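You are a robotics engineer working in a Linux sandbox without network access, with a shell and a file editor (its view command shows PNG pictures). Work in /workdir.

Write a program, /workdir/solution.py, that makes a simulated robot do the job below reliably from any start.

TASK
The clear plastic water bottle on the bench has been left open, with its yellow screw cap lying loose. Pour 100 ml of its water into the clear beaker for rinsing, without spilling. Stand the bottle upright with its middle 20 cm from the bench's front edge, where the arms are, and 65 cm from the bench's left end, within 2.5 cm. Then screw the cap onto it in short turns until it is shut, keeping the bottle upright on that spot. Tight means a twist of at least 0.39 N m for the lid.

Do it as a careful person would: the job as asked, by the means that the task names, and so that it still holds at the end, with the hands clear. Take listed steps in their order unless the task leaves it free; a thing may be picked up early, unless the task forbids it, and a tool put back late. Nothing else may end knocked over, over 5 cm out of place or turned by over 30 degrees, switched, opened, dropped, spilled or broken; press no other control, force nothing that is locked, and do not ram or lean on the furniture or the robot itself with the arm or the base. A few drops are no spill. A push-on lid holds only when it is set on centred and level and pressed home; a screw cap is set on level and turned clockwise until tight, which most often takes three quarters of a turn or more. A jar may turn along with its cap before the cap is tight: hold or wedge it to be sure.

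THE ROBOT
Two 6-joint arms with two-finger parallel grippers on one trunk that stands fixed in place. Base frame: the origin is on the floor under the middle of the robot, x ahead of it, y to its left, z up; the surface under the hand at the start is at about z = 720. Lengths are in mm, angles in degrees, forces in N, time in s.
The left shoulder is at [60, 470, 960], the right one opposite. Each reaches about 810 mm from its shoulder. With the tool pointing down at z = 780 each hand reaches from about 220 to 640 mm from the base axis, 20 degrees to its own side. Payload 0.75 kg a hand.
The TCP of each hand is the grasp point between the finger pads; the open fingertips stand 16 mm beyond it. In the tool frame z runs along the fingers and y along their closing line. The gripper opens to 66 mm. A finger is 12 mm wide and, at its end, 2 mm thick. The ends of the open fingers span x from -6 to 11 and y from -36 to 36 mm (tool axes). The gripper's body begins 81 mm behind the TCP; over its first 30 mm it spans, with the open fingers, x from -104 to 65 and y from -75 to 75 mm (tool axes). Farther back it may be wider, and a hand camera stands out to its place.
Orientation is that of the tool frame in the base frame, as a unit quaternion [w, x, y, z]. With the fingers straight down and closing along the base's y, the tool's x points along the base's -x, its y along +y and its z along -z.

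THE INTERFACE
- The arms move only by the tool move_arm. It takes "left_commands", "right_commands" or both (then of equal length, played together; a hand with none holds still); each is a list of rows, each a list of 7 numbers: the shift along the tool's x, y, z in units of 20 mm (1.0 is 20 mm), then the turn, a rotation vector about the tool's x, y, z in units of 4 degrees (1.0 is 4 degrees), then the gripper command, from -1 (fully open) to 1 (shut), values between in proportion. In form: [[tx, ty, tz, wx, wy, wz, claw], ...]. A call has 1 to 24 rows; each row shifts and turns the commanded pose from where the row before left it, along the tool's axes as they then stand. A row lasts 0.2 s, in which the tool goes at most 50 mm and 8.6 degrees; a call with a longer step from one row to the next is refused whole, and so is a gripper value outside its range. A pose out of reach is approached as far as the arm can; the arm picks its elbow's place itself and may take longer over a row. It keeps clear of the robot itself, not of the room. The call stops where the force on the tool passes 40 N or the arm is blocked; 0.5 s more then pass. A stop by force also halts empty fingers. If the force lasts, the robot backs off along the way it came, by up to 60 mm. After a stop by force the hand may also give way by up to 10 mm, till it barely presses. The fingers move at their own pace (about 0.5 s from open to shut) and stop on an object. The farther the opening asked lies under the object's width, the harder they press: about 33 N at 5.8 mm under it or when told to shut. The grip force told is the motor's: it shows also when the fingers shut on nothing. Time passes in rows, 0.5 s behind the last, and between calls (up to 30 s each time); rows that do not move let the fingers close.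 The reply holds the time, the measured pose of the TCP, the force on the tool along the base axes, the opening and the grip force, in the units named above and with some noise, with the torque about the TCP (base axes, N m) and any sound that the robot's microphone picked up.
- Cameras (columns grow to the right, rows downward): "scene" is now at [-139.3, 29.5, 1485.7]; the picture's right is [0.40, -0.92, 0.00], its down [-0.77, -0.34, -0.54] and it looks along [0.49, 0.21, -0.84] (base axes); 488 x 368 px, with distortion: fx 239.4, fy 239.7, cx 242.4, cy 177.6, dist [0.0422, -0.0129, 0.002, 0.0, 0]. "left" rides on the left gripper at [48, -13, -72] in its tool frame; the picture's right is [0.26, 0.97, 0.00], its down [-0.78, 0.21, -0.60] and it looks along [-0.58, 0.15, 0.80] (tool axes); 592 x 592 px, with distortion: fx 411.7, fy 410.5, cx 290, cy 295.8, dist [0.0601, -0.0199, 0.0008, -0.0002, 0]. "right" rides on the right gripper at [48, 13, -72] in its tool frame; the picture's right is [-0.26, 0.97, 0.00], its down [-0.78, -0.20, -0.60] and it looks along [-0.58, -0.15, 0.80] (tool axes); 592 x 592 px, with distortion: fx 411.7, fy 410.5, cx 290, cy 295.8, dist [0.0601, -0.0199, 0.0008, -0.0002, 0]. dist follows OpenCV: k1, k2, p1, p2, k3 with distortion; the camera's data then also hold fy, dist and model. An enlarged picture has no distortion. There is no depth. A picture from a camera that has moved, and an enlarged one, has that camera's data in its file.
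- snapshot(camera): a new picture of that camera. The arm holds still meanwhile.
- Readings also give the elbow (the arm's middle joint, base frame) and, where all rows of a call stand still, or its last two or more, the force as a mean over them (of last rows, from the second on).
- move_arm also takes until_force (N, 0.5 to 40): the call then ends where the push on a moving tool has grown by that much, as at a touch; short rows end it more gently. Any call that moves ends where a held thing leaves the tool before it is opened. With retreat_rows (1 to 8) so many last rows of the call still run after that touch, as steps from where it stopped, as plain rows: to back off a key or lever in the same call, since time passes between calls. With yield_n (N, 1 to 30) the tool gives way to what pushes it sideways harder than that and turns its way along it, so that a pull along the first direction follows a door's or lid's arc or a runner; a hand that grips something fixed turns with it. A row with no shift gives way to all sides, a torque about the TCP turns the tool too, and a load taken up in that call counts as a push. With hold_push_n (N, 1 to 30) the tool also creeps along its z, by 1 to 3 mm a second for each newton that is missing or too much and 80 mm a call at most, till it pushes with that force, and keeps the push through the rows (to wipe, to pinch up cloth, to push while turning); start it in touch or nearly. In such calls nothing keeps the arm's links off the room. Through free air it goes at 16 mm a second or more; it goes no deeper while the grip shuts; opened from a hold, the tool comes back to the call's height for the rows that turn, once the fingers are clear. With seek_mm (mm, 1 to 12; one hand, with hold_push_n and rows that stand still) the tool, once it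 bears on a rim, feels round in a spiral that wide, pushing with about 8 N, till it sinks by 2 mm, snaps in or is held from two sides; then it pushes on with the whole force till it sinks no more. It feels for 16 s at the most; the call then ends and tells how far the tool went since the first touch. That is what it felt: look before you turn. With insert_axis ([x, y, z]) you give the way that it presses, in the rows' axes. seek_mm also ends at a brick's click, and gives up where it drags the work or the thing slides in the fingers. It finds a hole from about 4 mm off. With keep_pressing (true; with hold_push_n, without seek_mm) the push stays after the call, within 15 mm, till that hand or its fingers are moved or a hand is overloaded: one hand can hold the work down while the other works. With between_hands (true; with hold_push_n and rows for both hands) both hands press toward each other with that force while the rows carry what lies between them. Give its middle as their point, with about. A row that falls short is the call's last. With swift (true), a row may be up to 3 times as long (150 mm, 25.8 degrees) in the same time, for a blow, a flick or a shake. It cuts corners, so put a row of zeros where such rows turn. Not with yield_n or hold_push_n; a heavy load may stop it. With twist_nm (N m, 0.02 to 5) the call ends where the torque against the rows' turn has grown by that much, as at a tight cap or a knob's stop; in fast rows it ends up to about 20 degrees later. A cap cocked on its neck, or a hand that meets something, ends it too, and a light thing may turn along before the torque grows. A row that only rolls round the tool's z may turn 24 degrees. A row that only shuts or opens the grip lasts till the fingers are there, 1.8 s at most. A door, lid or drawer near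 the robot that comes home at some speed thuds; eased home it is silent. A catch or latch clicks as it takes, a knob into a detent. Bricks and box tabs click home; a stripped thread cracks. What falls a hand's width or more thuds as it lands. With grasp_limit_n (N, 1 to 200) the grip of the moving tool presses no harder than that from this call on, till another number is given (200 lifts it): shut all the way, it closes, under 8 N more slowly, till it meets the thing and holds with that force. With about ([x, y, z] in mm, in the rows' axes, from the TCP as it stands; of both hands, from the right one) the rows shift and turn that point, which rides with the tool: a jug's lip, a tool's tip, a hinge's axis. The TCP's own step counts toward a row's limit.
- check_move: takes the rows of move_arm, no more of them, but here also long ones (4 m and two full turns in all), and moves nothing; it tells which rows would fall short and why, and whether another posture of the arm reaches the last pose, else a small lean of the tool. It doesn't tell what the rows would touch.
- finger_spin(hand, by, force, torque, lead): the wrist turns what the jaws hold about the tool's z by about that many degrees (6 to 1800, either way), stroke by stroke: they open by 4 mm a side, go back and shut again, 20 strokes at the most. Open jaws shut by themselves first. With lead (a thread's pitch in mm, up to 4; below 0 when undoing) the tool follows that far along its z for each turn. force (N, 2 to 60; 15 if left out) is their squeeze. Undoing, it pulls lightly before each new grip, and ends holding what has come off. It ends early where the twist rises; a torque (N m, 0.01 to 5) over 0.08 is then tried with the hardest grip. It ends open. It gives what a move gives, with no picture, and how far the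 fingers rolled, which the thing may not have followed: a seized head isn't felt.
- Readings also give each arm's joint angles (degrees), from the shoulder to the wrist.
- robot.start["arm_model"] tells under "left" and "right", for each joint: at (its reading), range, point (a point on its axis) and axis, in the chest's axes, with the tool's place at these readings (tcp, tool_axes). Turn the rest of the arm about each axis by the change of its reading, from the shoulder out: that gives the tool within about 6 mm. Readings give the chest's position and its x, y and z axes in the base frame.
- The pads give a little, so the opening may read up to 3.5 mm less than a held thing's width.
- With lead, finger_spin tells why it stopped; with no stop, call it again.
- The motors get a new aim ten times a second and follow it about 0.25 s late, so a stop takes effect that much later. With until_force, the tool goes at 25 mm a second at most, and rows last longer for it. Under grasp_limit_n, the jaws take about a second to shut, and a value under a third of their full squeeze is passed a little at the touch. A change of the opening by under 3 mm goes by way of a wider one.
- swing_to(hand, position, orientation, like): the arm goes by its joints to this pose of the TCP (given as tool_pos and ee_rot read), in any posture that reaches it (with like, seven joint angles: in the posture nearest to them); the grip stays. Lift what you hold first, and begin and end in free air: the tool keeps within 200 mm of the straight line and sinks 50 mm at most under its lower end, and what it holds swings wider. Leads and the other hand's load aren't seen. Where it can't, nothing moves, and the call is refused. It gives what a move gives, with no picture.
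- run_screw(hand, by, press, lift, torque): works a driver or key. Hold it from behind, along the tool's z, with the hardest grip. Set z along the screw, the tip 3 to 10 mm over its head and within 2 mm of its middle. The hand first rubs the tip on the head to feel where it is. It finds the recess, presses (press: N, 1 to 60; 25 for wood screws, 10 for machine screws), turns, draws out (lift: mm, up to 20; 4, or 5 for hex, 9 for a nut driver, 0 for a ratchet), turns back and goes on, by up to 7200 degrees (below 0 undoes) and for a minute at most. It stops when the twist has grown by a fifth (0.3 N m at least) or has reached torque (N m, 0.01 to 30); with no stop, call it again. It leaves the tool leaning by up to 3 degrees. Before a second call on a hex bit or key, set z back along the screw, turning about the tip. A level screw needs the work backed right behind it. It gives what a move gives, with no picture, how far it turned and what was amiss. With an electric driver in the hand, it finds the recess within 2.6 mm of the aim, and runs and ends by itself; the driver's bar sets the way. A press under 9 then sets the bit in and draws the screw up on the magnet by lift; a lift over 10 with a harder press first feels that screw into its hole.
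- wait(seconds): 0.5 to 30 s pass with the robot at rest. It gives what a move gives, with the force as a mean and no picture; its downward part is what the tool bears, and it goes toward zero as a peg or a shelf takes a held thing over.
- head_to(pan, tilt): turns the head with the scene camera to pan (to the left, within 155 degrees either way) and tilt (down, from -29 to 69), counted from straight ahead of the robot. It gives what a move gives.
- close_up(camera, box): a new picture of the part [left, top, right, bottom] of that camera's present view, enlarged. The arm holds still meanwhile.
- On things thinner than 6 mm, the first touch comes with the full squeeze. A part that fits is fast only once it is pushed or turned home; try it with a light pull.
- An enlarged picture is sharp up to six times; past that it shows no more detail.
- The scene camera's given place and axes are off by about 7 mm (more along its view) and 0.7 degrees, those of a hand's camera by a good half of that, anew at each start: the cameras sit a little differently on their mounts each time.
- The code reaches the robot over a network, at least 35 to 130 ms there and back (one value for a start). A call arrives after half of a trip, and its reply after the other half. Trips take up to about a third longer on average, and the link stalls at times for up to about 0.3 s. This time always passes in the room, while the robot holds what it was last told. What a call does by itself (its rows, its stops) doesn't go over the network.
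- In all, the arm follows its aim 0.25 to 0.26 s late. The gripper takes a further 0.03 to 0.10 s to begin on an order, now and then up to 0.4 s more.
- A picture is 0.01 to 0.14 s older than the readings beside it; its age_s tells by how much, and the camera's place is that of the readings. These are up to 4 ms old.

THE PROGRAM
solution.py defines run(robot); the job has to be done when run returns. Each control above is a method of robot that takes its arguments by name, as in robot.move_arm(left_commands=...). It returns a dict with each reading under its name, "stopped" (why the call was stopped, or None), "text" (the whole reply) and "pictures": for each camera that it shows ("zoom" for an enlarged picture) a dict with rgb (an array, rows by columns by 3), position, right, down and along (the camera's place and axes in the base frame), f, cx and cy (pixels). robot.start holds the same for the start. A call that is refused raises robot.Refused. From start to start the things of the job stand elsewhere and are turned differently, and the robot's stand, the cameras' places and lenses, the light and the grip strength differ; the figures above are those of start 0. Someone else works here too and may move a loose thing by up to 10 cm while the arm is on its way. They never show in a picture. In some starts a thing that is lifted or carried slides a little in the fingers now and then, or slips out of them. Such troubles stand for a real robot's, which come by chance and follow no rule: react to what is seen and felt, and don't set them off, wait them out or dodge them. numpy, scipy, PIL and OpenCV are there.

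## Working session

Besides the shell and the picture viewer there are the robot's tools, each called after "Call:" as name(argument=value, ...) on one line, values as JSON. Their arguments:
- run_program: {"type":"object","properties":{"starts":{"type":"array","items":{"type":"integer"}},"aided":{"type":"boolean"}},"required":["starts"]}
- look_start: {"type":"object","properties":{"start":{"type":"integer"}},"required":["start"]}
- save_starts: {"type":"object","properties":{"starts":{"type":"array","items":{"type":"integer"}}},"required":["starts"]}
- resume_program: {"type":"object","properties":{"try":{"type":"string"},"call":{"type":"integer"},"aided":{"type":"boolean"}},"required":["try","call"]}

Start 0 reads:
t: 0.0
left_tool_pos: [272.3, 99.6, 1071.9]
left_ee_rot: [-0.003, 0.001, 1.0, 0.005]
left_force: [0.1, 0.2, 0.5]
left_wrist_torque: [-0.05, -0.03, -0.02]
left_gripper_width: 65.9
left_gripper_force: 0.1
left_joint angles: [60.1, 14.2, 0.0, 68.9, 0.1, 97.6, 60.0]
left_elbow: [127.0, 355.4, 1232.1]
right_tool_pos: [315.6, -160.6, 1039.6]
right_ee_rot: [-0.003, 0.0, 1.0, -0.003]
right_force: [0.0, 0.2, -0.4]
right_wrist_torque: [-0.05, 0.02, 0.02]
right_gripper_width: 65.9
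right_gripper_force: 0.2
right_joint angles: [50.4, 8.5, 0.0, 83.1, 0.0, 88.9, 50.3]
right_elbow: [123.2, -389.7, 1248.5]
chest position: [0.1, 0.1, 960.1]
chest axes: [[1.0, -0.0002, 0.0], [0.0002, 1.0, 0.0], [0.0, 0.0, 1.0]]
head pan, tilt: [23.5, 57.5]
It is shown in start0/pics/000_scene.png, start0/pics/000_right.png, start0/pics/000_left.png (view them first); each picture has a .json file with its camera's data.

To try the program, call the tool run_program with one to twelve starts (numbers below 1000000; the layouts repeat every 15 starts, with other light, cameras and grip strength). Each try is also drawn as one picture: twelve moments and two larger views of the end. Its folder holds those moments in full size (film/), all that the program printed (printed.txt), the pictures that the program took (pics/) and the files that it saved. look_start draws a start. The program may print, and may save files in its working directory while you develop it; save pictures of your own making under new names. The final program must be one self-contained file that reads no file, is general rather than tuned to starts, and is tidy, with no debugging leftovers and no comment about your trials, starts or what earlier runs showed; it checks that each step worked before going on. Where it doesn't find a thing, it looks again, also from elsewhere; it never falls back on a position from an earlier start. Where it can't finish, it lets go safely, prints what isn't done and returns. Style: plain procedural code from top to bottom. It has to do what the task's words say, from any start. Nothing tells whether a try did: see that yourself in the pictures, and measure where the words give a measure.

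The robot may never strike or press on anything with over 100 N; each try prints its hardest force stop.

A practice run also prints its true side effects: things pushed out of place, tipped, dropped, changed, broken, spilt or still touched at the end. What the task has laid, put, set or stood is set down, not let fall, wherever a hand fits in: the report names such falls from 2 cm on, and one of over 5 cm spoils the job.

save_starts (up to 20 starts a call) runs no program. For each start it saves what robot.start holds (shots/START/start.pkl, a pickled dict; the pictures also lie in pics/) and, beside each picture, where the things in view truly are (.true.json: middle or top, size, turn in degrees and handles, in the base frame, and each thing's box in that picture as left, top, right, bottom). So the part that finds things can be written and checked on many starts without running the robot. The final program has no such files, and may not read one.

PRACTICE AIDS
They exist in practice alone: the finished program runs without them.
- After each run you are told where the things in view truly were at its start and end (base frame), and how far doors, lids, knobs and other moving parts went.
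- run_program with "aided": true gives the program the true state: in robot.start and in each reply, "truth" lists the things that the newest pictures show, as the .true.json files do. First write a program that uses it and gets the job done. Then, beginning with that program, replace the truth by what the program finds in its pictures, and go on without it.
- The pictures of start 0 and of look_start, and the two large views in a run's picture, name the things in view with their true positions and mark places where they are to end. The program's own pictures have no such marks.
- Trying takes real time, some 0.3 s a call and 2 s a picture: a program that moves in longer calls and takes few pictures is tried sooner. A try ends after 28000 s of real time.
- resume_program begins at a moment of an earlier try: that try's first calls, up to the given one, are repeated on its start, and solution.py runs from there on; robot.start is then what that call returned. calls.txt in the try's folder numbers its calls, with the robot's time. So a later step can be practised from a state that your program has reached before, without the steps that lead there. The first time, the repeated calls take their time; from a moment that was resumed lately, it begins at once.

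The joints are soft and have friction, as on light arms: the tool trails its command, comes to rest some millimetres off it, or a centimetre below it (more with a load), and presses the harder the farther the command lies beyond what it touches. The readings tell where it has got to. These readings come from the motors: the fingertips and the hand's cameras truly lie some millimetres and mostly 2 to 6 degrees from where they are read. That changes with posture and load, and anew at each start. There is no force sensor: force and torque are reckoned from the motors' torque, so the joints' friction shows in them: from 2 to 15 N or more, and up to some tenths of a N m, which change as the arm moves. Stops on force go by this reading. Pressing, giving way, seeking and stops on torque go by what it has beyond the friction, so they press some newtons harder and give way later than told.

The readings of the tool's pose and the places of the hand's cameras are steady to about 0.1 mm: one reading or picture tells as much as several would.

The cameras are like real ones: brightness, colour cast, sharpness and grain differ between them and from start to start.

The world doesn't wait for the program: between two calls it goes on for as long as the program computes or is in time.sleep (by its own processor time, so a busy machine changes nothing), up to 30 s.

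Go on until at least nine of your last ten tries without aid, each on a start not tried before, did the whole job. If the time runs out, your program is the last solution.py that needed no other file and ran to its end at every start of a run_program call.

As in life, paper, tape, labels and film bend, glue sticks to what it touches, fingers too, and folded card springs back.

```bash
cd /workdir; ls -laR . | head -50; cat start0/pics/*.json; nproc; free -g; python3 -c "import cv2, scipy, numpy; print(cv2.__version__, scipy.__version__, numpy.__version__)"
```

```text
.:
total 16
drwxr-xr-x  4 agent agent 4096 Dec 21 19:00 .
drwxr-xr-x 22 root  root  4096 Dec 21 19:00 ..
drwxr-xr-x  2 agent agent 4096 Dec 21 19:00 pics
drwxr-xr-x  3 agent agent 4096 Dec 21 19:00 start0

./pics:
total 8
drwxr-xr-x 2 agent agent 4096 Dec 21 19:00 .
drwxr-xr-x 4 agent agent 4096 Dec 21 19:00 ..

./start0:
total 12
drwxr-xr-x 3 agent agent 4096 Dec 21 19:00 .
drwxr-xr-x 4 agent agent 4096 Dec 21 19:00 ..
drwxr-xr-x 2 agent agent 4096 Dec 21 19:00 pics

./start0/pics:
total 1032
drwxr-xr-x 2 agent agent   4096 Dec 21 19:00 .
drwxr-xr-x 3 agent agent   4096 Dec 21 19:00 ..
-rw-r--r-- 1 agent agent    274 Jan  1  1970 000_left.json
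-rw-r--r-- 1 agent agent 408252 Jan  1  1970 000_left.png
-rw-r--r-- 1 agent agent    275 Jan  1  1970 000_right.json
-rw-r--r-- 1 agent agent 384410 Jan  1  1970 000_right.png
-rw-r--r-- 1 agent agent    270 Jan  1  1970 000_scene.json
-rw-r--r-- 1 agent agent 237661 Jan  1  1970 000_scene.png
{"position": [225.0, 87.5, 1144.8], "right": [-0.2538, 0.9672, 0.0102], "down": [0.7798, 0.1984, 0.5938], "along": [0.5723, 0.1586, -0.8045], "f": 411.7, "cx": 290.0, "cy": 295.8, "fy": 410.5, "dist": [0.0601, -0.0199, 0.0008, -0.0002, 0], "model": "radial", "age_s": 0.028}{"position": [268.1, -147.6, 1112.5], "right": [0.2558, 0.9667, -0.0096], "down": [0.7777, -0.1998, 0.596], "along": [0.5743, -0.16, -0.8029], "f": 411.7, "cx": 290.0, "cy": 295.8, "fy": 410.5, "dist": [0.0601, -0.0199, 0.0008, -0.0002, 0], "model": "radial", "age_s": 0.029}{"position": [-139.3, 29.5, 1485.7], "right": [0.3986, -0.9171, 0.0], "down": [-0.7732, -0.3361, -0.5378], "along": [0.4932, 0.2144, -0.8431], "f": 239.4, "cx": 242.4, "cy": 177.6, "fy": 239.7, "dist": [0.0422, -0.0129, 0.002, 0.0, 0], "model": "radial", "age_s": 0.043}2
               total        used        free      shared  buff/cache   available
Mem:               3           0           3           0           0           3
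Swap:              0           0           0
4.12.0 1.16.1 2.3.5
```

View /workdir/start0/pics/000_scene.png

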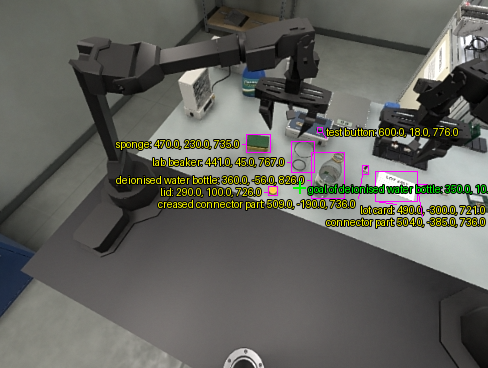

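View /workdir/start0/pics/000_left.png

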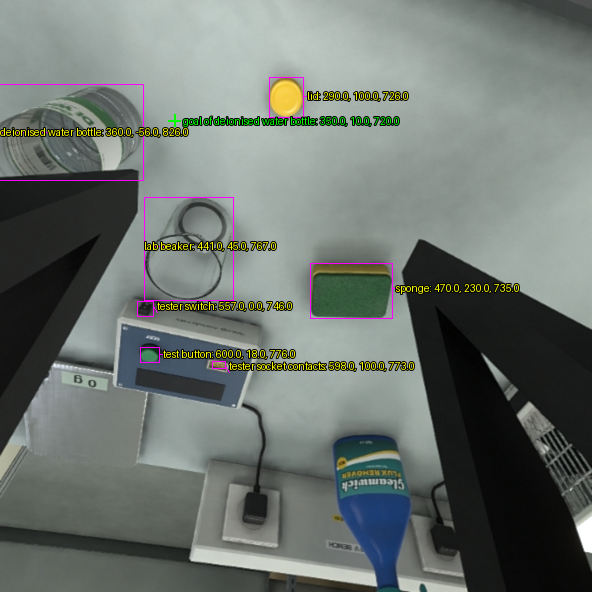

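View /workdir/start0/pics/000_right.png

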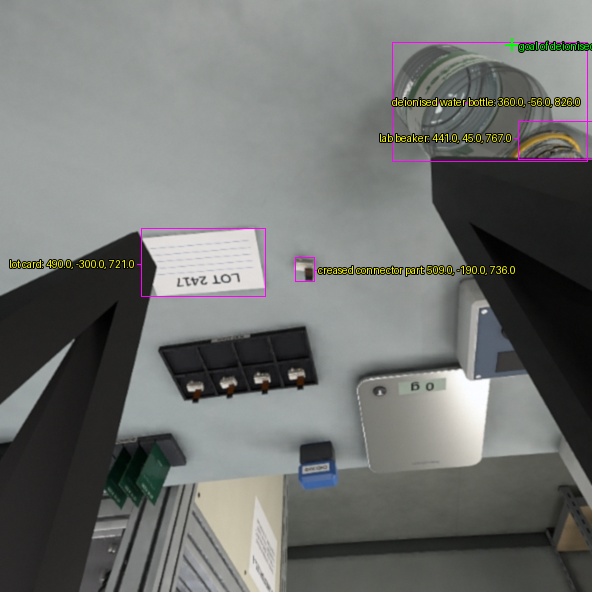

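Call:
save_starts(starts=[0,1,2,3,4,5,6,7,8,9,10,11,12,13,14])

```text
shots/0: start.pkl, pics/000_scene.true.json, pics/000_right.true.json, pics/000_left.true.json
shots/1: start.pkl, pics/000_scene.true.json, pics/000_right.true.json, pics/000_left.true.json
shots/2: start.pkl, pics/000_scene.true.json, pics/000_right.true.json, pics/000_left.true.json
shots/3: start.pkl, pics/000_scene.true.json, pics/000_right.true.json, pics/000_left.true.json
shots/4: start.pkl, pics/000_scene.true.json, pics/000_right.true.json, pics/000_left.true.json
shots/5: start.pkl, pics/000_scene.true.json, pics/000_right.true.json, pics/000_left.true.json
shots/6: start.pkl, pics/000_scene.true.json, pics/000_right.true.json, pics/000_left.true.json
shots/7: start.pkl, pics/000_scene.true.json, pics/000_right.true.json, pics/000_left.true.json
shots/8: start.pkl, pics/000_scene.true.json, pics/000_right.true.json, pics/000_left.true.json
shots/9: start.pkl, pics/000_scene.true.json, pics/000_right.true.json, pics/000_left.true.json
shots/10: start.pkl, pics/000_scene.true.json, pics/000_right.true.json, pics/000_left.true.json
shots/11: start.pkl, pics/000_scene.true.json, pics/000_right.true.json, pics/000_left.true.json
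shots/12: start.pkl, pics/000_scene.true.json, pics/000_right.true.json, pics/000_left.true.json
shots/13: start.pkl, pics/000_scene.true.json, pics/000_right.true.json, pics/000_left.true.json
shots/14: start.pkl, pics/000_scene.true.json, pics/000_right.true.json, pics/000_left.true.json
```

```bash
cd /workdir; ls shots/0 shots/0/pics; cat shots/0/pics/000_scene.true.json; echo; python3 -c "
import pickle
s=pickle.load(open('shots/0/start.pkl','rb'))
for k,v in s.items():
    if k=='pictures':
        for c,p in v.items(): print(c,{a:(b if a!='rgb' else b.shape) for a,b in p.items()})
    else: print(k,':',v)
"
```

```text
shots/0:
pics
start.pkl

shots/0/pics:
000_left.json
000_left.png
000_left.true.json
000_right.json
000_right.png
000_right.true.json
000_scene.json
000_scene.png
000_scene.true.json
{"time_s": 0.0, "things": [{"name": "deionised water bottle", "centre": [360.0, -56.0, 826.0], "size": [64.0, 64.0, 213.0], "yaw": -82.0, "tilt": 0, "foot_top_z": [720.0, 933.0], "box": [311, 152, 344, 198]}, {"name": "lab beaker", "centre": [441.0, 45.0, 767.0], "size": [75.0, 71.0, 95.0], "yaw": -8.0, "tilt": 0, "foot_top_z": [720.0, 815.0], "box": [291, 141, 314, 172]}, {"name": "bench top", "top": [510.0, -320.0, 720.0], "size": [1900.0, 660.0], "yaw": -90.0}, {"name": "lid", "centre": [290.0, 100.0, 726.0], "size": [32.0, 32.0, 13.0], "yaw": -90.0, "tilt": 0, "foot_top_z": [720.0, 733.0], "box": [268, 186, 277, 195]}, {"name": "creased connector part", "centre": [509.0, -190.0, 736.0], "size": [20.0, 12.0, 32.0], "yaw": -105.0, "tilt": 0, "foot_top_z": [720.0, 752.0], "box": [362, 165, 368, 174]}, {"name": "lot card", "centre": [490.0, -300.0, 721.0], "size": [127.0, 76.0, 2.0], "yaw": -95.0, "tilt": 0, "foot_top_z": [720.0, 722.0], "box": [375, 171, 417, 201]},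 {"name": "tester switch", "centre": [557.0, 0.0, 746.0], "handles": [[553.0, 0.0, 746.0]], "moves": "turns", "axis": [0.0, 1.0, 0.0], "pivot": [559.0, 0.0, 747.0], "now": -12.0, "shut_open": [-12.0, 12.0]}, {"name": "sponge", "centre": [470.0, 230.0, 735.0], "corners": [[508.0, 196.0, 747.0], [486.0, 278.0, 723.0], [433.0, 264.0, 747.0], [454.0, 182.0, 747.0]], "top_z": 750.0, "box": [246, 134, 270, 152]}, {"name": "test button", "centre": [600.0, 18.0, 776.0], "handles": [[600.0, 18.0, 780.0]], "moves": "slides", "axis": [0.0, 0.0, -1.0], "now": -0.0, "shut_open": [0.0, 3.0], "box": [317, 127, 322, 132]}, {"name": "connector part", "centre": [504.0, -385.0, 736.0], "size": [20.0, 12.0, 32.0], "yaw": -98.0, "tilt": 0, "foot_top_z": [720.0, 752.0], "box": [418, 184, 427, 193]}, {"name": "tester socket contacts", "centre": [598.0, 100.0, 773.0], "moves": "slides", "axis": [0.0, 0.0, -1.0], "now": -0.0, "shut_open": [0.0, 2.0]}]}
stopped : None
text : t: 0.0
left_tool_pos: [272.3, 99.6, 1071.9]
left_ee_rot: [-0.003, 0.001, 1.0, 0.005]
left_force: [0.1, 0.2, 0.5]
left_wrist_torque: [-0.05, -0.03, -0.02]
left_gripper_width: 65.9
left_gripper_force: 0.1
left_joint angles: [60.1, 14.2, 0.0, 68.9, 0.1, 97.6, 60.0]
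left_elbow: [127.0, 355.4, 1232.1]
right_tool_pos: [315.6, -160.6, 1039.6]
right_ee_rot: [-0.003, 0.0, 1.0, -0.003]
right_force: [0.0, 0.2, -0.4]
right_wrist_torque: [-0.05, 0.02, 0.02]
right_gripper_width: 65.9
right_gripper_force: 0.2
right_joint angles: [50.4, 8.5, 0.0, 83.1, 0.0, 88.9, 50.3]
right_elbow: [123.2, -389.7, 1248.5]
chest position: [0.1, 0.1, 960.1]
chest axes: [[1.0, -0.0002, 0.0], [0.0002, 1.0, 0.0], [0.0, 0.0, 1.0]]
head pan, tilt: [23.5, 57.5]
t : 0.0
left_tool_pos : [272.3, 99.6, 1071.9]
left_ee_rot : [-0.003, 0.001, 1.0, 0.005]
left_force : [0.1, 0.2, 0.5]
left_wrist_torque : [-0.05, -0.03, -0.02]
left_gripper_width : 65.9
left_gripper_force : 0.1
left_joint angles : [60.1, 14.2, 0.0, 68.9, 0.1, 97.6, 60.0]
left_elbow : [127.0, 355.4, 1232.1]
right_tool_pos : [315.6, -160.6, 1039.6]
right_ee_rot : [-0.003, 0.0, 1.0, -0.003]
right_force : [0.0, 0.2, -0.4]
right_wrist_torque : [-0.05, 0.02, 0.02]
right_gripper_width : 65.9
right_gripper_force : 0.2
right_joint angles : [50.4, 8.5, 0.0, 83.1, 0.0, 88.9, 50.3]
right_elbow : [123.2, -389.7, 1248.5]
chest position : [0.1, 0.1, 960.1]
chest axes : [[1.0, -0.0002, 0.0], [0.0002, 1.0, 0.0], [0.0, 0.0, 1.0]]
head pan, tilt : [23.5, 57.5]
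scene {'position': array([-139.3,   29.5, 1485.7]), 'right': array([ 0.3986, -0.9171,  0.    ]), 'down': array([-0.7732, -0.3361, -0.5378]), 'along': array([ 0.4932,  0.2144, -0.8431]), 'f': 239.4, 'cx': 242.4, 'cy': 177.6, 'fy': 239.7, 'dist': array([ 0.0422, -0.0129,  0.002 ,  0.    ,  0.    ]), 'model': 'radial', 'age_s': 0.043, 'rgb': (368, 488, 3)}
right {'position': array([ 268.1, -147.6, 1112.5]), 'right': array([ 0.2558,  0.9667, -0.0096]), 'down': array([ 0.7777, -0.1998,  0.596 ]), 'along': array([ 0.5743, -0.16  , -0.8029]), 'f': 411.7, 'cx': 290.0, 'cy': 295.8, 'fy': 410.5, 'dist': array([ 0.0601, -0.0199,  0.0008, -0.0002,  0.    ]), 'model': 'radial', 'age_s': 0.029, 'rgb': (592, 592, 3)}
left {'position': array([ 225. ,   87.5, 1144.8]), 'right': array([-0.2538,  0.9672,  0.0102]), 'down': array([0.7798, 0.1984, 0.5938]), 'along': array([ 0.5723,  0.1586, -0.8045]), 'f': 411.7, 'cx': 290.0, 'cy': 295.8, 'fy': 410.5, 'dist': array([ 0.0601, -0.0199,  0.0008, -0.0002,  0.    ]), 'model': 'radial', 'age_s': 0.028, 'rgb': (592, 592, 3)}
arm_model : {'left': {'at': [60.14, 14.25, 0.01, 68.93, 0.08, 97.59, 60.03], 'range': [[-175.0, 175.0], [-104.0, 70.0], [0.0, 0.0], [2.0, 178.0], [-175.0, 175.0], [-105.0, 126.0], [-175.0, 175.0]], 'point': [[60.0, 470.0, -48.0], [60.0, 470.0, 0.0], [60.0, 470.0, 0.0], [125.5, 355.9, 276.1], [224.4, 183.7, 299.9], [273.8, 97.6, 311.8], [273.0, 98.7, 207.0]], 'axis': [[0.0, 0.0, -1.0], [0.8673, 0.4979, 0.0], [0.0, 0.0, 0.0], [0.8673, 0.4979, 0.0], [-0.4943, 0.8611, -0.1188], [0.8673, 0.4977, -0.0014], [0.0079, -0.0109, 0.9999]], 'slides': [False, False, False, False, False, False, False], 'tcp': [272.3, 99.8, 112.0], 'tool_axes': [[-1.0, 0.0013, 0.0071], [0.0014, 0.9999, 0.0109], [-0.0071, 0.0109, -0.9999]]}, 'right': {'at': [50.45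, 8.52, 0.0, 83.09, -0.04, 88.92, 50.34], 'range': [[-175.0, 175.0], [-104.0, 70.0], [0.0, 0.0], [2.0, 178.0], [-175.0, 175.0], [-105.0, 126.0], [-175.0, 175.0]], 'point': [[60.0, -470.0, -48.1], [60.0, -470.0, 0.0], [60.0, -470.0, 0.0], [125.8, -390.3, 287.9], [253.1, -236.2, 282.2], [316.8, -159.1, 279.4], [316.2, -159.9, 174.7]], 'axis': [[0.0, 0.0, 1.0], [-0.7711, 0.6368, 0.0], [0.0, 0.0, 0.0], [-0.7711, 0.6368, 0.0], [0.6365, 0.7708, -0.0281], [-0.7711, 0.6367, -0.0008], [-0.0053, -0.0076, -1.0]], 'slides': [False, False, False, False, False, False, False], 'tcp': [315.8, -160.6, 79.7], 'tool_axes': [[-1.0, -0.001, 0.0045], [-0.0011, 1.0, -0.0076], [-0.0045, -0.0076, -1.0]]}}
```

```bash
cd /workdir; python3 -c "
import json,pickle,glob
for i in range(15):
    d={}
    for c in ['scene','left','right']:
        t=json.load(open(f'shots/{i}/pics/000_{c}.true.json'))
        if isinstance(t,dict): t=t.get('things',t)
        for o in t: d[o['name']]=o
    s=pickle.load(open(f'shots/{i}/start.pkl','rb'))
    print(i, s['left_tool_pos'], s['right_tool_pos'], s.get('head pan, tilt'), s['pictures']['scene']['position'])
    for n,o in d.items():
        print('    ',{k:v for k,v in o.items() if k!='box'})
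" | cut -c1-220 | head -150
```

```text
0 [272.3, 99.6, 1071.9] [315.6, -160.6, 1039.6] [23.5, 57.5] [-139.3   29.5 1485.7]
     {'name': 'deionised water bottle', 'centre': [360.0, -56.0, 826.0], 'size': [64.0, 64.0, 213.0], 'yaw': -82.0, 'tilt': 0, 'foot_top_z': [720.0, 933.0]}
     {'name': 'lab beaker', 'centre': [441.0, 45.0, 767.0], 'size': [75.0, 71.0, 95.0], 'yaw': -8.0, 'tilt': 0, 'foot_top_z': [720.0, 815.0]}
     {'name': 'bench top', 'top': [510.0, -320.0, 720.0], 'size': [1900.0, 660.0], 'yaw': -90.0}
     {'name': 'lid', 'centre': [290.0, 100.0, 726.0], 'size': [32.0, 32.0, 13.0], 'yaw': -90.0, 'tilt': 0, 'foot_top_z': [720.0, 733.0]}
     {'name': 'creased connector part', 'centre': [509.0, -190.0, 736.0], 'size': [20.0, 12.0, 32.0], 'yaw': -105.0, 'tilt': 0, 'foot_top_z': [720.0, 752.0]}
     {'name': 'lot card', 'centre': [490.0, -300.0, 721.0], 'size': [127.0, 76.0, 2.0], 'yaw': -95.0, 'tilt': 0, 'foot_top_z': [720.0, 722.0]}
     {'name': 'tester switch', 'centre': [557.0, 0.0, 746.0], 'handles': [[553.0, 0.0, 746.0]], 'moves': 'turns', 'axis': [0.0, 1.0, 0.0], 'pivot': [559.0, 0.0, 747.0], 'now': -12.0, 'shut_open': [-12.0, 12.0]}
     {'name': 'sponge', 'centre': [470.0, 230.0, 735.0], 'corners': [[508.0, 196.0, 747.0], [486.0, 278.0, 723.0], [433.0, 264.0, 747.0], [454.0, 182.0, 747.0]], 'top_z': 750.0}
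     {'name': 'test button', 'centre': [600.0, 18.0, 776.0], 'handles': [[600.0, 18.0, 780.0]], 'moves': 'slides', 'axis': [0.0, 0.0, -1.0], 'now': -0.0, 'shut_open': [0.0, 3.0]}
     {'name': 'connector part', 'centre': [504.0, -385.0, 736.0], 'size': [20.0, 12.0, 32.0], 'yaw': -98.0, 'tilt': 0, 'foot_top_z': [720.0, 752.0]}
     {'name': 'tester socket contacts', 'centre': [598.0, 100.0, 773.0], 'moves': 'slides', 'axis': [0.0, 0.0, -1.0], 'now': -0.0, 'shut_open': [0.0, 2.0]}
1 [267.1, 113.9, 1103.0] [333.8, -709.2, 1024.1] [3.9, 37.9] [-114.4    6.4 1514.3]
     {'name': 'deionised water bottle', 'centre': [541.0, -96.0, 826.0], 'size': [64.0, 64.0, 213.0], 'yaw': 149.0, 'tilt': 0, 'foot_top_z': [720.0, 933.0]}
     {'name': 'lab beaker', 'centre': [474.0, 165.0, 767.0], 'size': [75.0, 71.0, 95.0], 'yaw': 125.0, 'tilt': 0, 'foot_top_z': [720.0, 815.0]}
     {'name': 'bench top', 'top': [610.0, -270.0, 720.0], 'size': [1900.0, 660.0], 'yaw': -90.0}
     {'name': 'lid', 'centre': [390.0, 150.0, 726.0], 'size': [32.0, 32.0, 13.0], 'yaw': -90.0, 'tilt': 0, 'foot_top_z': [720.0, 733.0]}
     {'name': 'connector part', 'centre': [624.0, -736.0, 761.0], 'size': [20.0, 12.0, 32.0], 'yaw': -94.0, 'tilt': 0, 'foot_top_z': [744.0, 777.0]}
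     {'name': 'board two forty-two socket contacts', 'centre': [648.0, -693.0, 749.0], 'moves': 'slides', 'axis': [0.0, 0.0, -1.0], 'now': -0.0, 'shut_open': [0.0, 2.0]}
     {'name': 'tweezers', 'centre': [582.0, -889.0, 724.0], 'size': [122.0, 6.0, 8.0], 'yaw': -90.0, 'tilt': 1, 'foot_top_z': [720.0, 728.0]}
     {'name': 'tweezer leaf', 'centre': [577.0, -882.0, 724.0], 'moves': 'turns', 'axis': [-0.01, 0.0, 1.0], 'pivot': [580.0, -835.0, 720.0], 'now': -0.0, 'shut_open': [0.0, 4.0]}
     {'name': 'circuit board', 'centre': [662.0, -694.0, 749.0], 'size': [66.0, 70.0, 6.0], 'yaw': -94.0, 'tilt': 0, 'foot_top_z': [746.0, 752.0]}
     {'name': 'number two pallet', 'centre': [660.0, -720.0, 741.0], 'size': [138.0, 100.0, 42.0], 'yaw': -94.0, 'tilt': 0, 'foot_top_z': [720.0, 762.0]}
     {'name': 'number two pallet clamp', 'centre': [680.0, -740.0, 760.0], 'handles': [[692.0, -716.0, 765.0]], 'moves': 'turns', 'axis': [1.0, -0.07, 0.0], 'pivot': [656.0, -771.0, 758.0], 'now': -0.0, 'shut_open': [0.0
2 [345.0, 82.6, 1038.2] [345.2, -236.5, 1086.8] [15.8, 56.8] [-135.2   20.4 1486.6]
     {'name': 'deionised water bottle', 'centre': [374.0, -198.0, 826.0], 'size': [64.0, 64.0, 213.0], 'yaw': 66.0, 'tilt': 0, 'foot_top_z': [720.0, 933.0]}
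     {'name': 'lab beaker', 'centre': [514.0, 34.0, 767.0], 'size': [75.0, 71.0, 95.0], 'yaw': -152.0, 'tilt': 0, 'foot_top_z': [720.0, 815.0]}
     {'name': 'bench top', 'top': [560.0, -370.0, 720.0], 'size': [1900.0, 660.0], 'yaw': -90.0}
     {'name': 'lid', 'centre': [340.0, 50.0, 726.0], 'size': [32.0, 32.0, 13.0], 'yaw': -90.0, 'tilt': 0, 'foot_top_z': [720.0, 733.0]}
     {'name': 'sponge', 'centre': [520.0, 180.0, 735.0], 'corners': [[557.0, 146.0, 747.0], [536.0, 228.0, 723.0], [483.0, 214.0, 747.0], [504.0, 132.0, 747.0]], 'top_z': 750.0}
     {'name': 'tester socket contacts', 'centre': [648.0, 50.0, 773.0], 'moves': 'slides', 'axis': [0.0, 0.0, -1.0], 'now': -0.0, 'shut_open': [0.0, 2.0]}
     {'name': 'tester switch', 'centre': [607.0, -50.0, 746.0], 'handles': [[603.0, -50.0, 746.0]], 'moves': 'turns', 'axis': [0.0, 1.0, 0.0], 'pivot': [609.0, -50.0, 747.0], 'now': -12.0, 'shut_open': [-12.0, 12.0]}
     {'name': 'creased connector part', 'centre': [559.0, -240.0, 736.0], 'size': [20.0, 12.0, 32.0], 'yaw': -105.0, 'tilt': 0, 'foot_top_z': [720.0, 752.0]}
     {'name': 'test button', 'centre': [650.0, -32.0, 776.0], 'handles': [[650.0, -32.0, 780.0]], 'moves': 'slides', 'axis': [0.0, 0.0, -1.0], 'now': -0.0, 'shut_open': [0.0, 3.0]}
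     {'name': 'lot card', 'centre': [540.0, -350.0, 721.0], 'size': [127.0, 76.0, 2.0], 'yaw': -95.0, 'tilt': 0, 'foot_top_z': [720.0, 722.0]}
     {'name': 'continuity tester', 'centre': [670.0, 10.0, 748.0], 'size': [170.0, 120.0, 55.0], 'yaw': -90.0, 'tilt': 0, 'foot_top_z': [720.0, 775.0]}
3 [322.1, 147.6, 1064.7] [328.3, -132.5, 1038.8] [-9.8, 49.8] [-125.8  -14.  1496.1]
     {'name': 'deionised water bottle', 'centre': [376.0, -47.0, 826.0], 'size': [64.0, 64.0, 213.0], 'yaw': 70.0, 'tilt': 0, 'foot_top_z': [720.0, 933.0]}
     {'name': 'lab beaker', 'centre': [562.0, 54.0, 767.0], 'size': [75.0, 71.0, 95.0], 'yaw': 170.0, 'tilt': 0, 'foot_top_z': [720.0, 815.0]}
     {'name': 'bench top', 'top': [610.0, -270.0, 720.0], 'size': [1900.0, 660.0], 'yaw': -90.0}
     {'name': 'lid', 'centre': [390.0, 150.0, 726.0], 'size': [32.0, 32.0, 13.0], 'yaw': -90.0, 'tilt': 0, 'foot_top_z': [720.0, 733.0]}
     {'name': 'creased connector part', 'centre': [609.0, -140.0, 736.0], 'size': [20.0, 12.0, 32.0], 'yaw': -105.0, 'tilt': 0, 'foot_top_z': [720.0, 752.0]}
     {'name': 'lot card', 'centre': [590.0, -250.0, 721.0], 'size': [127.0, 76.0, 2.0], 'yaw': -95.0, 'tilt': 0, 'foot_top_z': [720.0, 722.0]}
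     {'name': 'sponge', 'centre': [570.0, 280.0, 735.0], 'corners': [[607.0, 246.0, 747.0], [586.0, 328.0, 723.0], [533.0, 314.0, 747.0], [554.0, 232.0, 747.0]], 'top_z': 750.0}
4 [366.5, 202.5, 1038.9] [323.5, -144.4, 1039.0] [28.0, 57.7] [-141.9   34.6 1485.4]
     {'name': 'deionised water bottle', 'centre': [559.0, -48.0, 826.0], 'size': [64.0, 64.0, 213.0], 'yaw': 95.0, 'tilt': 0, 'foot_top_z': [720.0, 933.0]}
     {'name': 'lab beaker', 'centre': [371.0, 182.0, 767.0], 'size': [75.0, 71.0, 95.0], 'yaw': 106.0, 'tilt': 0, 'foot_top_z': [720.0, 815.0]}
     {'name': 'bench top', 'top': [560.0, -320.0, 720.0], 'size': [1900.0, 660.0], 'yaw': -90.0}
     {'name': 'lid', 'centre': [340.0, 100.0, 726.0], 'size': [32.0, 32.0, 13.0], 'yaw': -90.0, 'tilt': 0, 'foot_top_z': [720.0, 733.0]}
     {'name': 'sponge', 'centre': [520.0, 230.0, 735.0], 'corners': [[557.0, 196.0, 747.0], [536.0, 278.0, 723.0], [483.0, 264.0, 747.0], [504.0, 182.0, 747.0]], 'top_z': 750.0}
     {'name': 'creased connector part', 'centre': [559.0, -190.0, 736.0], 'size': [20.0, 12.0, 32.0], 'yaw': -105.0, 'tilt': 0, 'foot_top_z': [720.0, 752.0]}
     {'name': 'tester socket contacts', 'centre': [648.0, 100.0, 773.0], 'moves': 'slides', 'axis': [0.0, 0.0, -1.0], 'now': -0.0, 'shut_open': [0.0, 2.0]}
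     {'name': 'lot card', 'centre': [540.0, -300.0, 721.0], 'size': [127.0, 76.0, 2.0], 'yaw': -95.0, 'tilt': 0, 'foot_top_z': [720.0, 722.0]}
     {'name': 'test button', 'centre': [650.0, 18.0, 776.0], 'handles': [[650.0, 18.0, 780.0]], 'moves': 'slides', 'axis': [0.0, 0.0, -1.0], 'now': -0.0, 'shut_open': [0.0, 3.0]}
     {'name': 'continuity tester', 'centre': [670.0, 60.0, 748.0], 'size': [170.0, 120.0, 55.0], 'yaw': -90.0, 'tilt': 0, 'foot_top_z': [720.0, 775.0]}
5 [308.7, 173.8, 1067.0] [332.7, -121.4, 1038.9] [16.4, 59.7] [-136.    20.9 1477.8]
     {'name': 'deionised water bottle', 'centre': [299.0, 16.0, 826.0], 'size': [64.0, 64.0, 213.0], 'yaw': 146.0, 'tilt': 0, 'foot_top_z': [720.0, 933.0]}
     {'name': 'lab beaker', 'centre': [496.0, -21.0, 767.0], 'size': [75.0, 71.0, 95.0], 'yaw': 1.0, 'tilt': 0, 'foot_top_z': [720.0, 815.0]}
     {'name': 'bench top', 'top': [510.0, -320.0, 720.0], 'size': [1900.0, 660.0], 'yaw': -90.0}
     {'name': 'lid', 'centre': [290.0, 100.0, 726.0], 'size': [32.0, 32.0, 13.0], 'yaw': -90.0, 'tilt': 0, 'foot_top_z': [720.0, 733.0]}
     {'name': 'creased connector part', 'centre': [509.0, -190.0, 736.0], 'size': [20.0, 12.0, 32.0], 'yaw': -105.0, 'tilt': 0, 'foot_top_z': [720.0, 752.0]}
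     {'name': 'sponge', 'centre': [470.0, 230.0, 735.0], 'corners': [[508.0, 196.0, 747.0], [486.0, 278.0, 723.0], [433.0, 264.0, 747.0], [454.0, 182.0, 747.0]], 'top_z': 750.0}
     {'name': 'lot card', 'centre': [490.0, -300.0, 721.0], 'size': [127.0, 76.0, 2.0], 'yaw': -95.0, 'tilt': 0, 'foot_top_z': [720.0, 722.0]}
     {'name': 'test button', 'centre': [600.0, 18.0, 776.0], 'handles': [[600.0, 18.0, 780.0]], 'moves': 'slides', 'axis': [0.0, 0.0, -1.0], 'now': -0.0, 'shut_open': [0.0, 3.0]}
     {'name': 'tester socket contacts', 'centre': [598.0, 100.0, 773.0], 'moves': 'slides', 'axis': [0.0, 0.0, -1.0], 'now': -0.0, 'shut_open': [0.0, 2.0]}
     {'name': 'continuity tester', 'centre': [620.0, 60.0, 748.0], 'size': [170.0, 120.0, 55.0], 'yaw': -90.0, 'tilt': 0, 'foot_top_z': [720.0, 775.0]}
6 [315.1, 161.3, 1039.3] [277.9, -84.4, 1080.2] [28.1, 51.4] [-135.8   38.1 1493.8]
     {'name': 'deionised water bottle', 'centre': [469.0, -29.0, 826.0], 'size': [64.0, 64.0, 213.0], 'yaw': -178.0, 'tilt': 0, 'foot_top_z': [720.0, 933.0]}
     {'name': 'lab beaker', 'centre': [496.0, 74.0, 767.0], 'size': [75.0, 71.0, 95.0], 'yaw': 146.0, 'tilt': 0, 'foot_top_z': [720.0, 815.0]}
     {'name': 'bench top', 'top': [560.0, -270.0, 720.0], 'size': [1900.0, 660.0], 'yaw': -90.0}
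     {'name': 'lid', 'centre': [340.0, 150.0, 726.0], 'size': [32.0, 32.0, 13.0], 'yaw': -90.0, 'tilt': 0, 'foot_top_z': [720.0, 733.0]}
     {'name': 'sponge', 'centre': [520.0, 280.0, 735.0], 'corners': [[558.0, 246.0, 747.0], [536.0, 328.0, 723.0], [483.0, 314.0, 747.0], [504.0, 232.0, 747.0]], 'top_z': 750.0}
     {'name': 'tester socket contacts', 'centre': [648.0, 150.0, 773.0], 'moves': 'slides', 'axis': [0.0, 0.0, -1.0], 'now': -0.0, 'shut_open': [0.0, 2.0]}
     {'name': 'tester switch', 'centre': [607.0, 50.0, 746.0], 'handles': [[603.0, 50.0, 746.0]], 'moves': 'turns', 'axis': [0.0, 1.0, 0.0], 'pivot': [609.0, 50.0, 747.0], 'now': -12.0, 'shut_open': [-12.0, 12.0]}
     {'name': 'test button', 'centre': [650.0, 68.0, 776.0], 'handles': [[650.0, 68.0, 780.0]], 'moves': 'slides', 'axis': [0.0, 0.0, -1.0], 'now': -0.0, 'shut_open': [0.0, 3.0]}
7 [276.8, 87.6, 1096.6] [367.0, -199.9, 1039.8] [18.1, 63.5] [-144.    20.5 1478.3]
     {'name': 'deionised water bottle', 'centre': [400.0, -70.0, 826.0], 'size': [64.0, 64.0, 213.0], 'yaw': -90.0, 'tilt': 0, 'foot_top_z': [720.0, 933.0]}
     {'name': 'lab beaker', 'centre': [439.0, 72.0, 767.0], 'size': [75.0, 71.0, 95.0], 'yaw': -66.0, 'tilt': 0, 'foot_top_z': [720.0, 815.0]}
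     {'name': 'bench top', 'top': [510.0, -320.0, 720.0], 'size': [1900.0, 660.0], 'yaw': -90.0}
     {'name': 'creased connector part', 'centre': [509.0, -190.0, 736.0], 'size': [20.0, 12.0, 32.0], 'yaw': -105.0, 'tilt': 0, 'foot_top_z': [720.0, 752.0]}
     {'name': 'lot card', 'centre': [490.0, -300.0, 721.0], 'size': [127.0, 76.0, 2.0], 'yaw': -95.0, 'tilt': 0, 'foot_top_z': [720.0, 722.0]}
     {'name': 'lid', 'centre': [290.0, 100.0, 726.0], 'size': [32.0, 32.0, 13.0], 'yaw': -90.0, 'tilt': 0, 'foot_top_z': [720.0, 733.0]}
     {'name': 'connector part', 'centre': [673.0, -276.0, 739.0], 'size': [20.0, 12.0, 32.0], 'yaw': -93.0, 'tilt': 0, 'foot_top_z': [723.0, 755.0]}
     {'name': 'tester switch', 'centre': [557.0, 0.0, 746.0], 'handles': [[553.0, 0.0, 746.0]], 'moves': 'turns', 'axis': [0.0, 1.0, 0.0], 'pivot': [559.0, 0.0, 747.0], 'now': -12.0, 'shut_open': [-12.0, 12.0]}
     {'name': 'test button', 'centre': [600.0, 18.0, 776.0], 'handles': [[600.0, 18.0, 780.0]], 'moves': 'slides', 'axis': [0.0, 0.0, -1.0], 'now': -0.0, 'shut_open': [0.0, 3.0]}
     {'name': 'sponge', 'centre': [470.0, 230.0, 735.0], 'corners': [[507.0, 196.0, 747.0], [486.0, 278.0, 723.0], [433.0, 264.0, 747.0], [454.0, 182.0, 747.0]], 'top_z': 750.0}
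     {'name': 'part tray', 'centre': [650.0, -300.0, 724.0], 'size': [192.0, 100.0, 9.0], 'yaw': -90.0, 'tilt': 0, 'foot_top_z': [720.0, 729.0]}
8 [329.4, 130.6, 1039.0] [320.2, -723.7, 1026.5] [25.3, 56.1] [-138.8   32.2 1487.5]
     {'name': 'deionised water bottle', 'centre': [612.0, -98.0, 826.0], 'size': [64.0, 64.0, 213.0], 'yaw': 11.0, 'tilt': 0, 'foot_top_z': [720.0, 933.0]}
     {'name': 'lab beaker', 'centre': [477.0, 108.0, 767.0], 'size': [75.0, 71.0, 95.0], 'yaw': 6.0, 'tilt': 0, 'foot_top_z': [720.0, 815.0]}
     {'name': 'bench top', 'top': [610.0, -320.0, 720.0], 'size': [1900.0, 660.0], 'yaw': -90.0}
     {'name': 'lid', 'centre': [390.0, 100.0, 726.0], 'size': [32.0, 32.0, 13.0], 'yaw': -90.0, 'tilt': 0, 'foot_top_z': [720.0, 733.0]}
     {'name': 'sponge', 'centre': [570.0, 230.0, 735.0], 'corners': [[607.0, 196.0, 747.0], [586.0, 278.0, 723.0], [533.0, 264.0, 747.0], [554.0, 182.0, 747.0]], 'top_z': 750.0}
     {'name': 'connector part', 'centre': [624.0, -786.0, 761.0], 'size': [20.0, 12.0, 32.0], 'yaw': -94.0, 'tilt': 0, 'foot_top_z': [744.0, 777.0]}
     {'name': 'board two forty-two socket contacts', 'centre': [648.0, -743.0, 749.0], 'moves': 'slides', 'axis': [0.0, 0.0, -1.0], 'now': -0.0, 'shut_open': [0.0, 2.0]}
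     {'name': 'circuit board', 'centre': [662.0, -744.0, 749.0], 'size': [66.0, 70.0, 6.0], 'yaw': -94.0, 'tilt': 0, 'foot_top_z': [746.0, 752.0]}
     {'name': 'tweezers', 'centre': [582.0, -939.0, 724.0], 'size': [122.0, 6.0, 8.0], 'yaw': -90.0, 'tilt': 1, 'foot_top_z': [720.0, 728.0]}
     {'name': 'tweezer leaf', 'centre': [577.0, -932.0, 724.0], 'moves': 'turns', 'axis': [-0.01, 0.0, 1.0], 'pivot': [580.0, -885.0, 720.0], 'now': -0.0, 'shut_open': [0.0, 4.0]}
9 [274.6, 94.8, 1060.1] [314.9, -161.7, 1064.8] [19.8, 58.7] [-138.9   24.6 1484.1]
     {'name': 'deionised water bottle', 'centre': [495.0, -102.0, 826.0], 'size': [64.0, 64.0, 213.0], 'yaw': -68.0, 'tilt': 0, 'foot_top_z': [720.0, 933.0]}
     {'name': 'lab beaker', 'centre': [472.0, 99.0, 767.0], 'size': [75.0, 71.0, 95.0], 'yaw': 36.0, 'tilt': 0, 'foot_top_z': [720.0, 815.0]}
     {'name': 'bench top', 'top': [510.0, -320.0, 720.0], 'size': [1900.0, 660.0], 'yaw': -90.0}
     {'name': 'lid', 'centre': [290.0, 100.0, 726.0], 'size': [32.0, 32.0, 13.0], 'yaw': -90.0, 'tilt': 0, 'foot_top_z': [720.0, 733.0]}
     {'name': 'creased connector part', 'centre': [509.0, -190.0, 736.0], 'size': [20.0, 12.0, 32.0], 'yaw': -105.0, 'tilt': 0, 'foot_top_z': [720.0, 752.0]}
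     {'name': 'sponge', 'centre': [470.0, 230.0, 735.0], 'corners': [[507.0, 196.0, 747.0], [486.0, 278.0, 723.0], [433.0, 264.0, 747.0], [454.0, 182.0, 747.0]], 'top_z': 750.0}
     {'name': 'lot card', 'centre': [490.0, -300.0, 721.0], 'size': [127.0, 76.0, 2.0], 'yaw': -95.0, 'tilt': 0, 'foot_top_z': [720.0, 722.0]}
     {'name': 'tester switch', 'centre': [557.0, 0.0, 746.0], 'handles': [[553.0, 0.0, 746.0]], 'moves': 'turns', 'axis': [0.0, 1.0, 0.0], 'pivot': [559.0, 0.0, 747.0], 'now': -12.0, 'shut_open': [-12.0, 12.0]}
     {'name': 'tester socket contacts', 'centre': [598.0, 100.0, 773.0], 'moves': 'slides', 'axis': [0.0, 0.0, -1.0], 'now': -0.0, 'shut_open': [0.0, 2.0]}
     {'name': 'test button', 'centre': [600.0, 18.0, 776.0], 'handles': [[600.0, 18.0, 780.0]], 'moves': 'slides', 'axis': [0.0, 0.0, -1.0], 'now': -0.0, 'shut_open': [0.0, 3.0]}
     {'name': 'connector part', 'centre': [504.0, -385.0, 736.0], 'size': [20.0, 12.0, 32.0], 'yaw': -98.0, 'tilt': 0, 'foot_top_z': [720.0, 752.0]}
10 [315.0, 161.9, 1039.2] [326.5, -137.3, 1039.6] [29.3, 60.4] [-145.8   34.4 1482. ]
     {'name': 'deionised water bottle', 'centre': [418.0, -8.0, 826.0], 'size': [64.0, 64.0, 213.0], 'yaw': -118.0, 'tilt': 0, 'foot_top_z': [720.0, 933.0]}
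     {'name': 'lab beaker', 'centre': [569.0, 1.0, 767.0], 'size': [75.0, 71.0, 95.0], 'yaw': -146.0, 'tilt': 0, 'foot_top_z': [720.0, 815.0]}
     {'name': 'bench top', 'top': [610.0, -320.0, 720.0], 'size': [1900.0, 660.0], 'yaw': -90.0}
     {'name': 'lid', 'centre': [390.0, 100.0, 726.0], 'size': [32.0, 32.0, 13.0], 'yaw': -90.0, 'tilt': 0, 'foot_top_z': [720.0, 733.0]}
     {'name': 'sponge', 'centre': [570.0, 230.0, 735.0], 'corners': [[607.0, 196.0, 747.0], [586.0, 278.0, 723.0], [533.0, 264.0, 747.0], [554.0, 182.0, 747.0]], 'top_z': 750.0}
     {'name': 'creased connector part', 'centre': [609.0, -190.0, 736.0], 'size': [20.0, 12.0, 32.0], 'yaw': -105.0, 'tilt': 0, 'foot_top_z': [720.0, 752.0]}
     {'name': 'lot card', 'centre': [590.0, -300.0, 721.0], 'size': [127.0, 76.0, 2.0], 'yaw': -95.0, 'tilt': 0, 'foot_top_z': [720.0, 722.0]}
11 [331.6, 125.4, 1038.4] [324.1, -142.8, 1038.2] [13.5, 48.6] [-125.7   19.6 1497.9]
     {'name': 'deionised water bottle', 'centre': [360.0, -58.0, 826.0], 'size': [64.0, 64.0, 213.0], 'yaw': 10.0, 'tilt': 0, 'foot_top_z': [720.0, 933.0]}
     {'name': 'lab beaker', 'centre': [586.0, -31.0, 767.0], 'size': [75.0, 71.0, 95.0], 'yaw': 166.0, 'tilt': 0, 'foot_top_z': [720.0, 815.0]}
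     {'name': 'bench top', 'top': [610.0, -320.0, 720.0], 'size': [1900.0, 660.0], 'yaw': -90.0}
     {'name': 'lid', 'centre': [390.0, 100.0, 726.0], 'size': [32.0, 32.0, 13.0], 'yaw': -90.0, 'tilt': 0, 'foot_top_z': [720.0, 733.0]}
     {'name': 'sponge', 'centre': [570.0, 230.0, 735.0], 'corners': [[607.0, 196.0, 747.0], [586.0, 278.0, 723.0], [533.0, 264.0, 747.0], [554.0, 182.0, 747.0]], 'top_z': 750.0}
     {'name': 'creased connector part', 'centre': [609.0, -190.0, 736.0], 'size': [20.0, 12.0, 32.0], 'yaw': -105.0, 'tilt': 0, 'foot_top_z': [720.0, 752.0]}
     {'name': 'lot card', 'centre': [590.0, -300.0, 721.0], 'size': [127.0, 76.0, 2.0], 'yaw': -95.0, 'tilt': 0, 'foot_top_z': [720.0, 722.0]}
12 [282.4, 66.3, 1071.9] [306.1, -177.3, 1077.2] [17.5, 54.3] [-133.    23.4 1489.9]
     {'name': 'deionised water bottle', 'centre': [421.0, -207.0, 826.0], 'size': [64.0, 64.0, 213.0], 'yaw': 94.0, 'tilt': 0, 'foot_top_z': [720.0, 933.0]}
     {'name': 'lab beaker', 'centre': [534.0, -35.0, 767.0], 'size': [75.0, 71.0, 95.0], 'yaw': 149.0, 'tilt': 0, 'foot_top_z': [720.0, 815.0]}
     {'name': 'bench top', 'top': [560.0, -320.0, 720.0], 'size': [1900.0, 660.0], 'yaw': -90.0}
     {'name': 'lid', 'centre': [340.0, 100.0, 726.0], 'size': [32.0, 32.0, 13.0], 'yaw': -90.0, 'tilt': 0, 'foot_top_z': [720.0, 733.0]}
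     {'name': 'creased connector part', 'centre': [559.0, -190.0, 736.0], 'size': [20.0, 12.0, 32.0], 'yaw': -105.0, 'tilt': 0, 'foot_top_z': [720.0, 752.0]}
     {'name': 'lot card', 'centre': [540.0, -300.0, 721.0], 'size': [127.0, 76.0, 2.0], 'yaw': -95.0, 'tilt': 0, 'foot_top_z': [720.0, 722.0]}
     {'name': 'sponge', 'centre': [520.0, 230.0, 735.0], 'corners': [[557.0, 196.0, 747.0], [536.0, 278.0, 723.0], [483.0, 264.0, 747.0], [504.0, 182.0, 747.0]], 'top_z': 750.0}
13 [337.2, 107.7, 1039.0] [334.1, -116.0, 1038.9] [13.7, 41.6] [-119.6   21.3 1508.6]
     {'name': 'deionised water bottle', 'centre': [516.0, -88.0, 826.0], 'size': [64.0, 64.0, 213.0], 'yaw': -118.0, 'tilt': 0, 'foot_top_z': [720.0, 933.0]}
     {'name': 'lab beaker', 'centre': [504.0, 109.0, 767.0], 'size': [75.0, 71.0, 95.0], 'yaw': 169.0, 'tilt': 0, 'foot_top_z': [720.0, 815.0]}
     {'name': 'bench top', 'top': [610.0, -320.0, 720.0], 'size': [1900.0, 660.0], 'yaw': -90.0}
     {'name': 'lid', 'centre': [390.0, 100.0, 726.0], 'size': [32.0, 32.0, 13.0], 'yaw': -90.0, 'tilt': 0, 'foot_top_z': [720.0, 733.0]}
     {'name': 'sponge', 'centre': [570.0, 230.0, 735.0], 'corners': [[607.0, 196.0, 747.0], [586.0, 278.0, 723.0], [533.0, 264.0, 747.0], [554.0, 182.0, 747.0]], 'top_z': 750.0}
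     {'name': 'creased connector part', 'centre': [609.0, -190.0, 736.0], 'size': [20.0, 12.0, 32.0], 'yaw': -105.0, 'tilt': 0, 'foot_top_z': [720.0, 752.0]}
     {'name': 'lot card', 'centre': [590.0, -300.0, 721.0], 'size': [127.0, 76.0, 2.0], 'yaw': -95.0, 'tilt': 0, 'foot_top_z': [720.0, 722.0]}
     {'name': 'tester switch', 'centre': [657.0, 0.0, 746.0], 'handles': [[653.0, 0.0, 746.0]], 'moves': 'turns', 'axis': [0.0, 1.0, 0.0], 'pivot': [659.0, 0.0, 747.0], 'now': -12.0, 'shut_open': [-12.0, 12.0]}
     {'name': 'tester socket contacts', 'centre': [698.0, 100.0, 773.0], 'moves': 'slides', 'axis': [0.0, 0.0, -1.0], 'now': -0.0, 'shut_open': [0.0, 2.0]}
14 [342.8, 88.1, 1037.6] [360.7, -211.1, 1039.7] [18.4, 63.9] [-144.7   20.7 1477.8]
     {'name': 'deionised water bottle', 'centre': [374.0, -192.0, 826.0], 'size': [64.0, 64.0, 213.0], 'yaw': 20.0, 'tilt': 0, 'foot_top_z': [720.0, 933.0]}
     {'name': 'lab beaker', 'centre': [429.0, 109.0, 767.0], 'size': [75.0, 71.0, 95.0], 'yaw': -161.0, 'tilt': 0, 'foot_top_z': [720.0, 815.0]}
     {'name': 'bench top', 'top': [510.0, -320.0, 720.0], 'size': [1900.0, 660.0], 'yaw': -90.0}
     {'name': 'lid', 'centre': [290.0, 100.0, 726.0], 'size': [32.0, 32.0, 13.0], 'yaw': -90.0, 'tilt': 0, 'foot_top_z': [720.0, 733.0]}
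     {'name': 'creased connector part', 'centre': [509.0, -190.0, 736.0], 'size': [20.0, 12.0, 32.0], 'yaw': -105.0, 'tilt': 0, 'foot_top_z': [720.0, 752.0]}
```

```bash
cd /workdir; python3 -c "
import pickle,cv2,numpy as np
ims=[]
for i in range(15):
    s=pickle.load(open(f'shots/{i}/start.pkl','rb'))
    im=s['pictures']['scene']['rgb'].copy()
    cv2.putText(im,str(i),(5,20),0,0.7,(255,0,0),2)
    ims.append(im)
print([im.shape for im in ims])
ims.append(ims[0]*0)
g=np.vstack([np.hstack(ims[r*4:r*4+4]) for r in range(4)])
cv2.imwrite('/tmp/a.png',g[:,:,::-1])
"
```

```text
[(368, 488, 3), (368, 488, 3), (368, 488, 3), (368, 488, 3), (368, 488, 3), (368, 488, 3), (368, 488, 3), (368, 488, 3), (368, 488, 3), (368, 488, 3), (368, 488, 3), (368, 488, 3), (368, 488, 3), (368, 488, 3), (368, 488, 3)]
```

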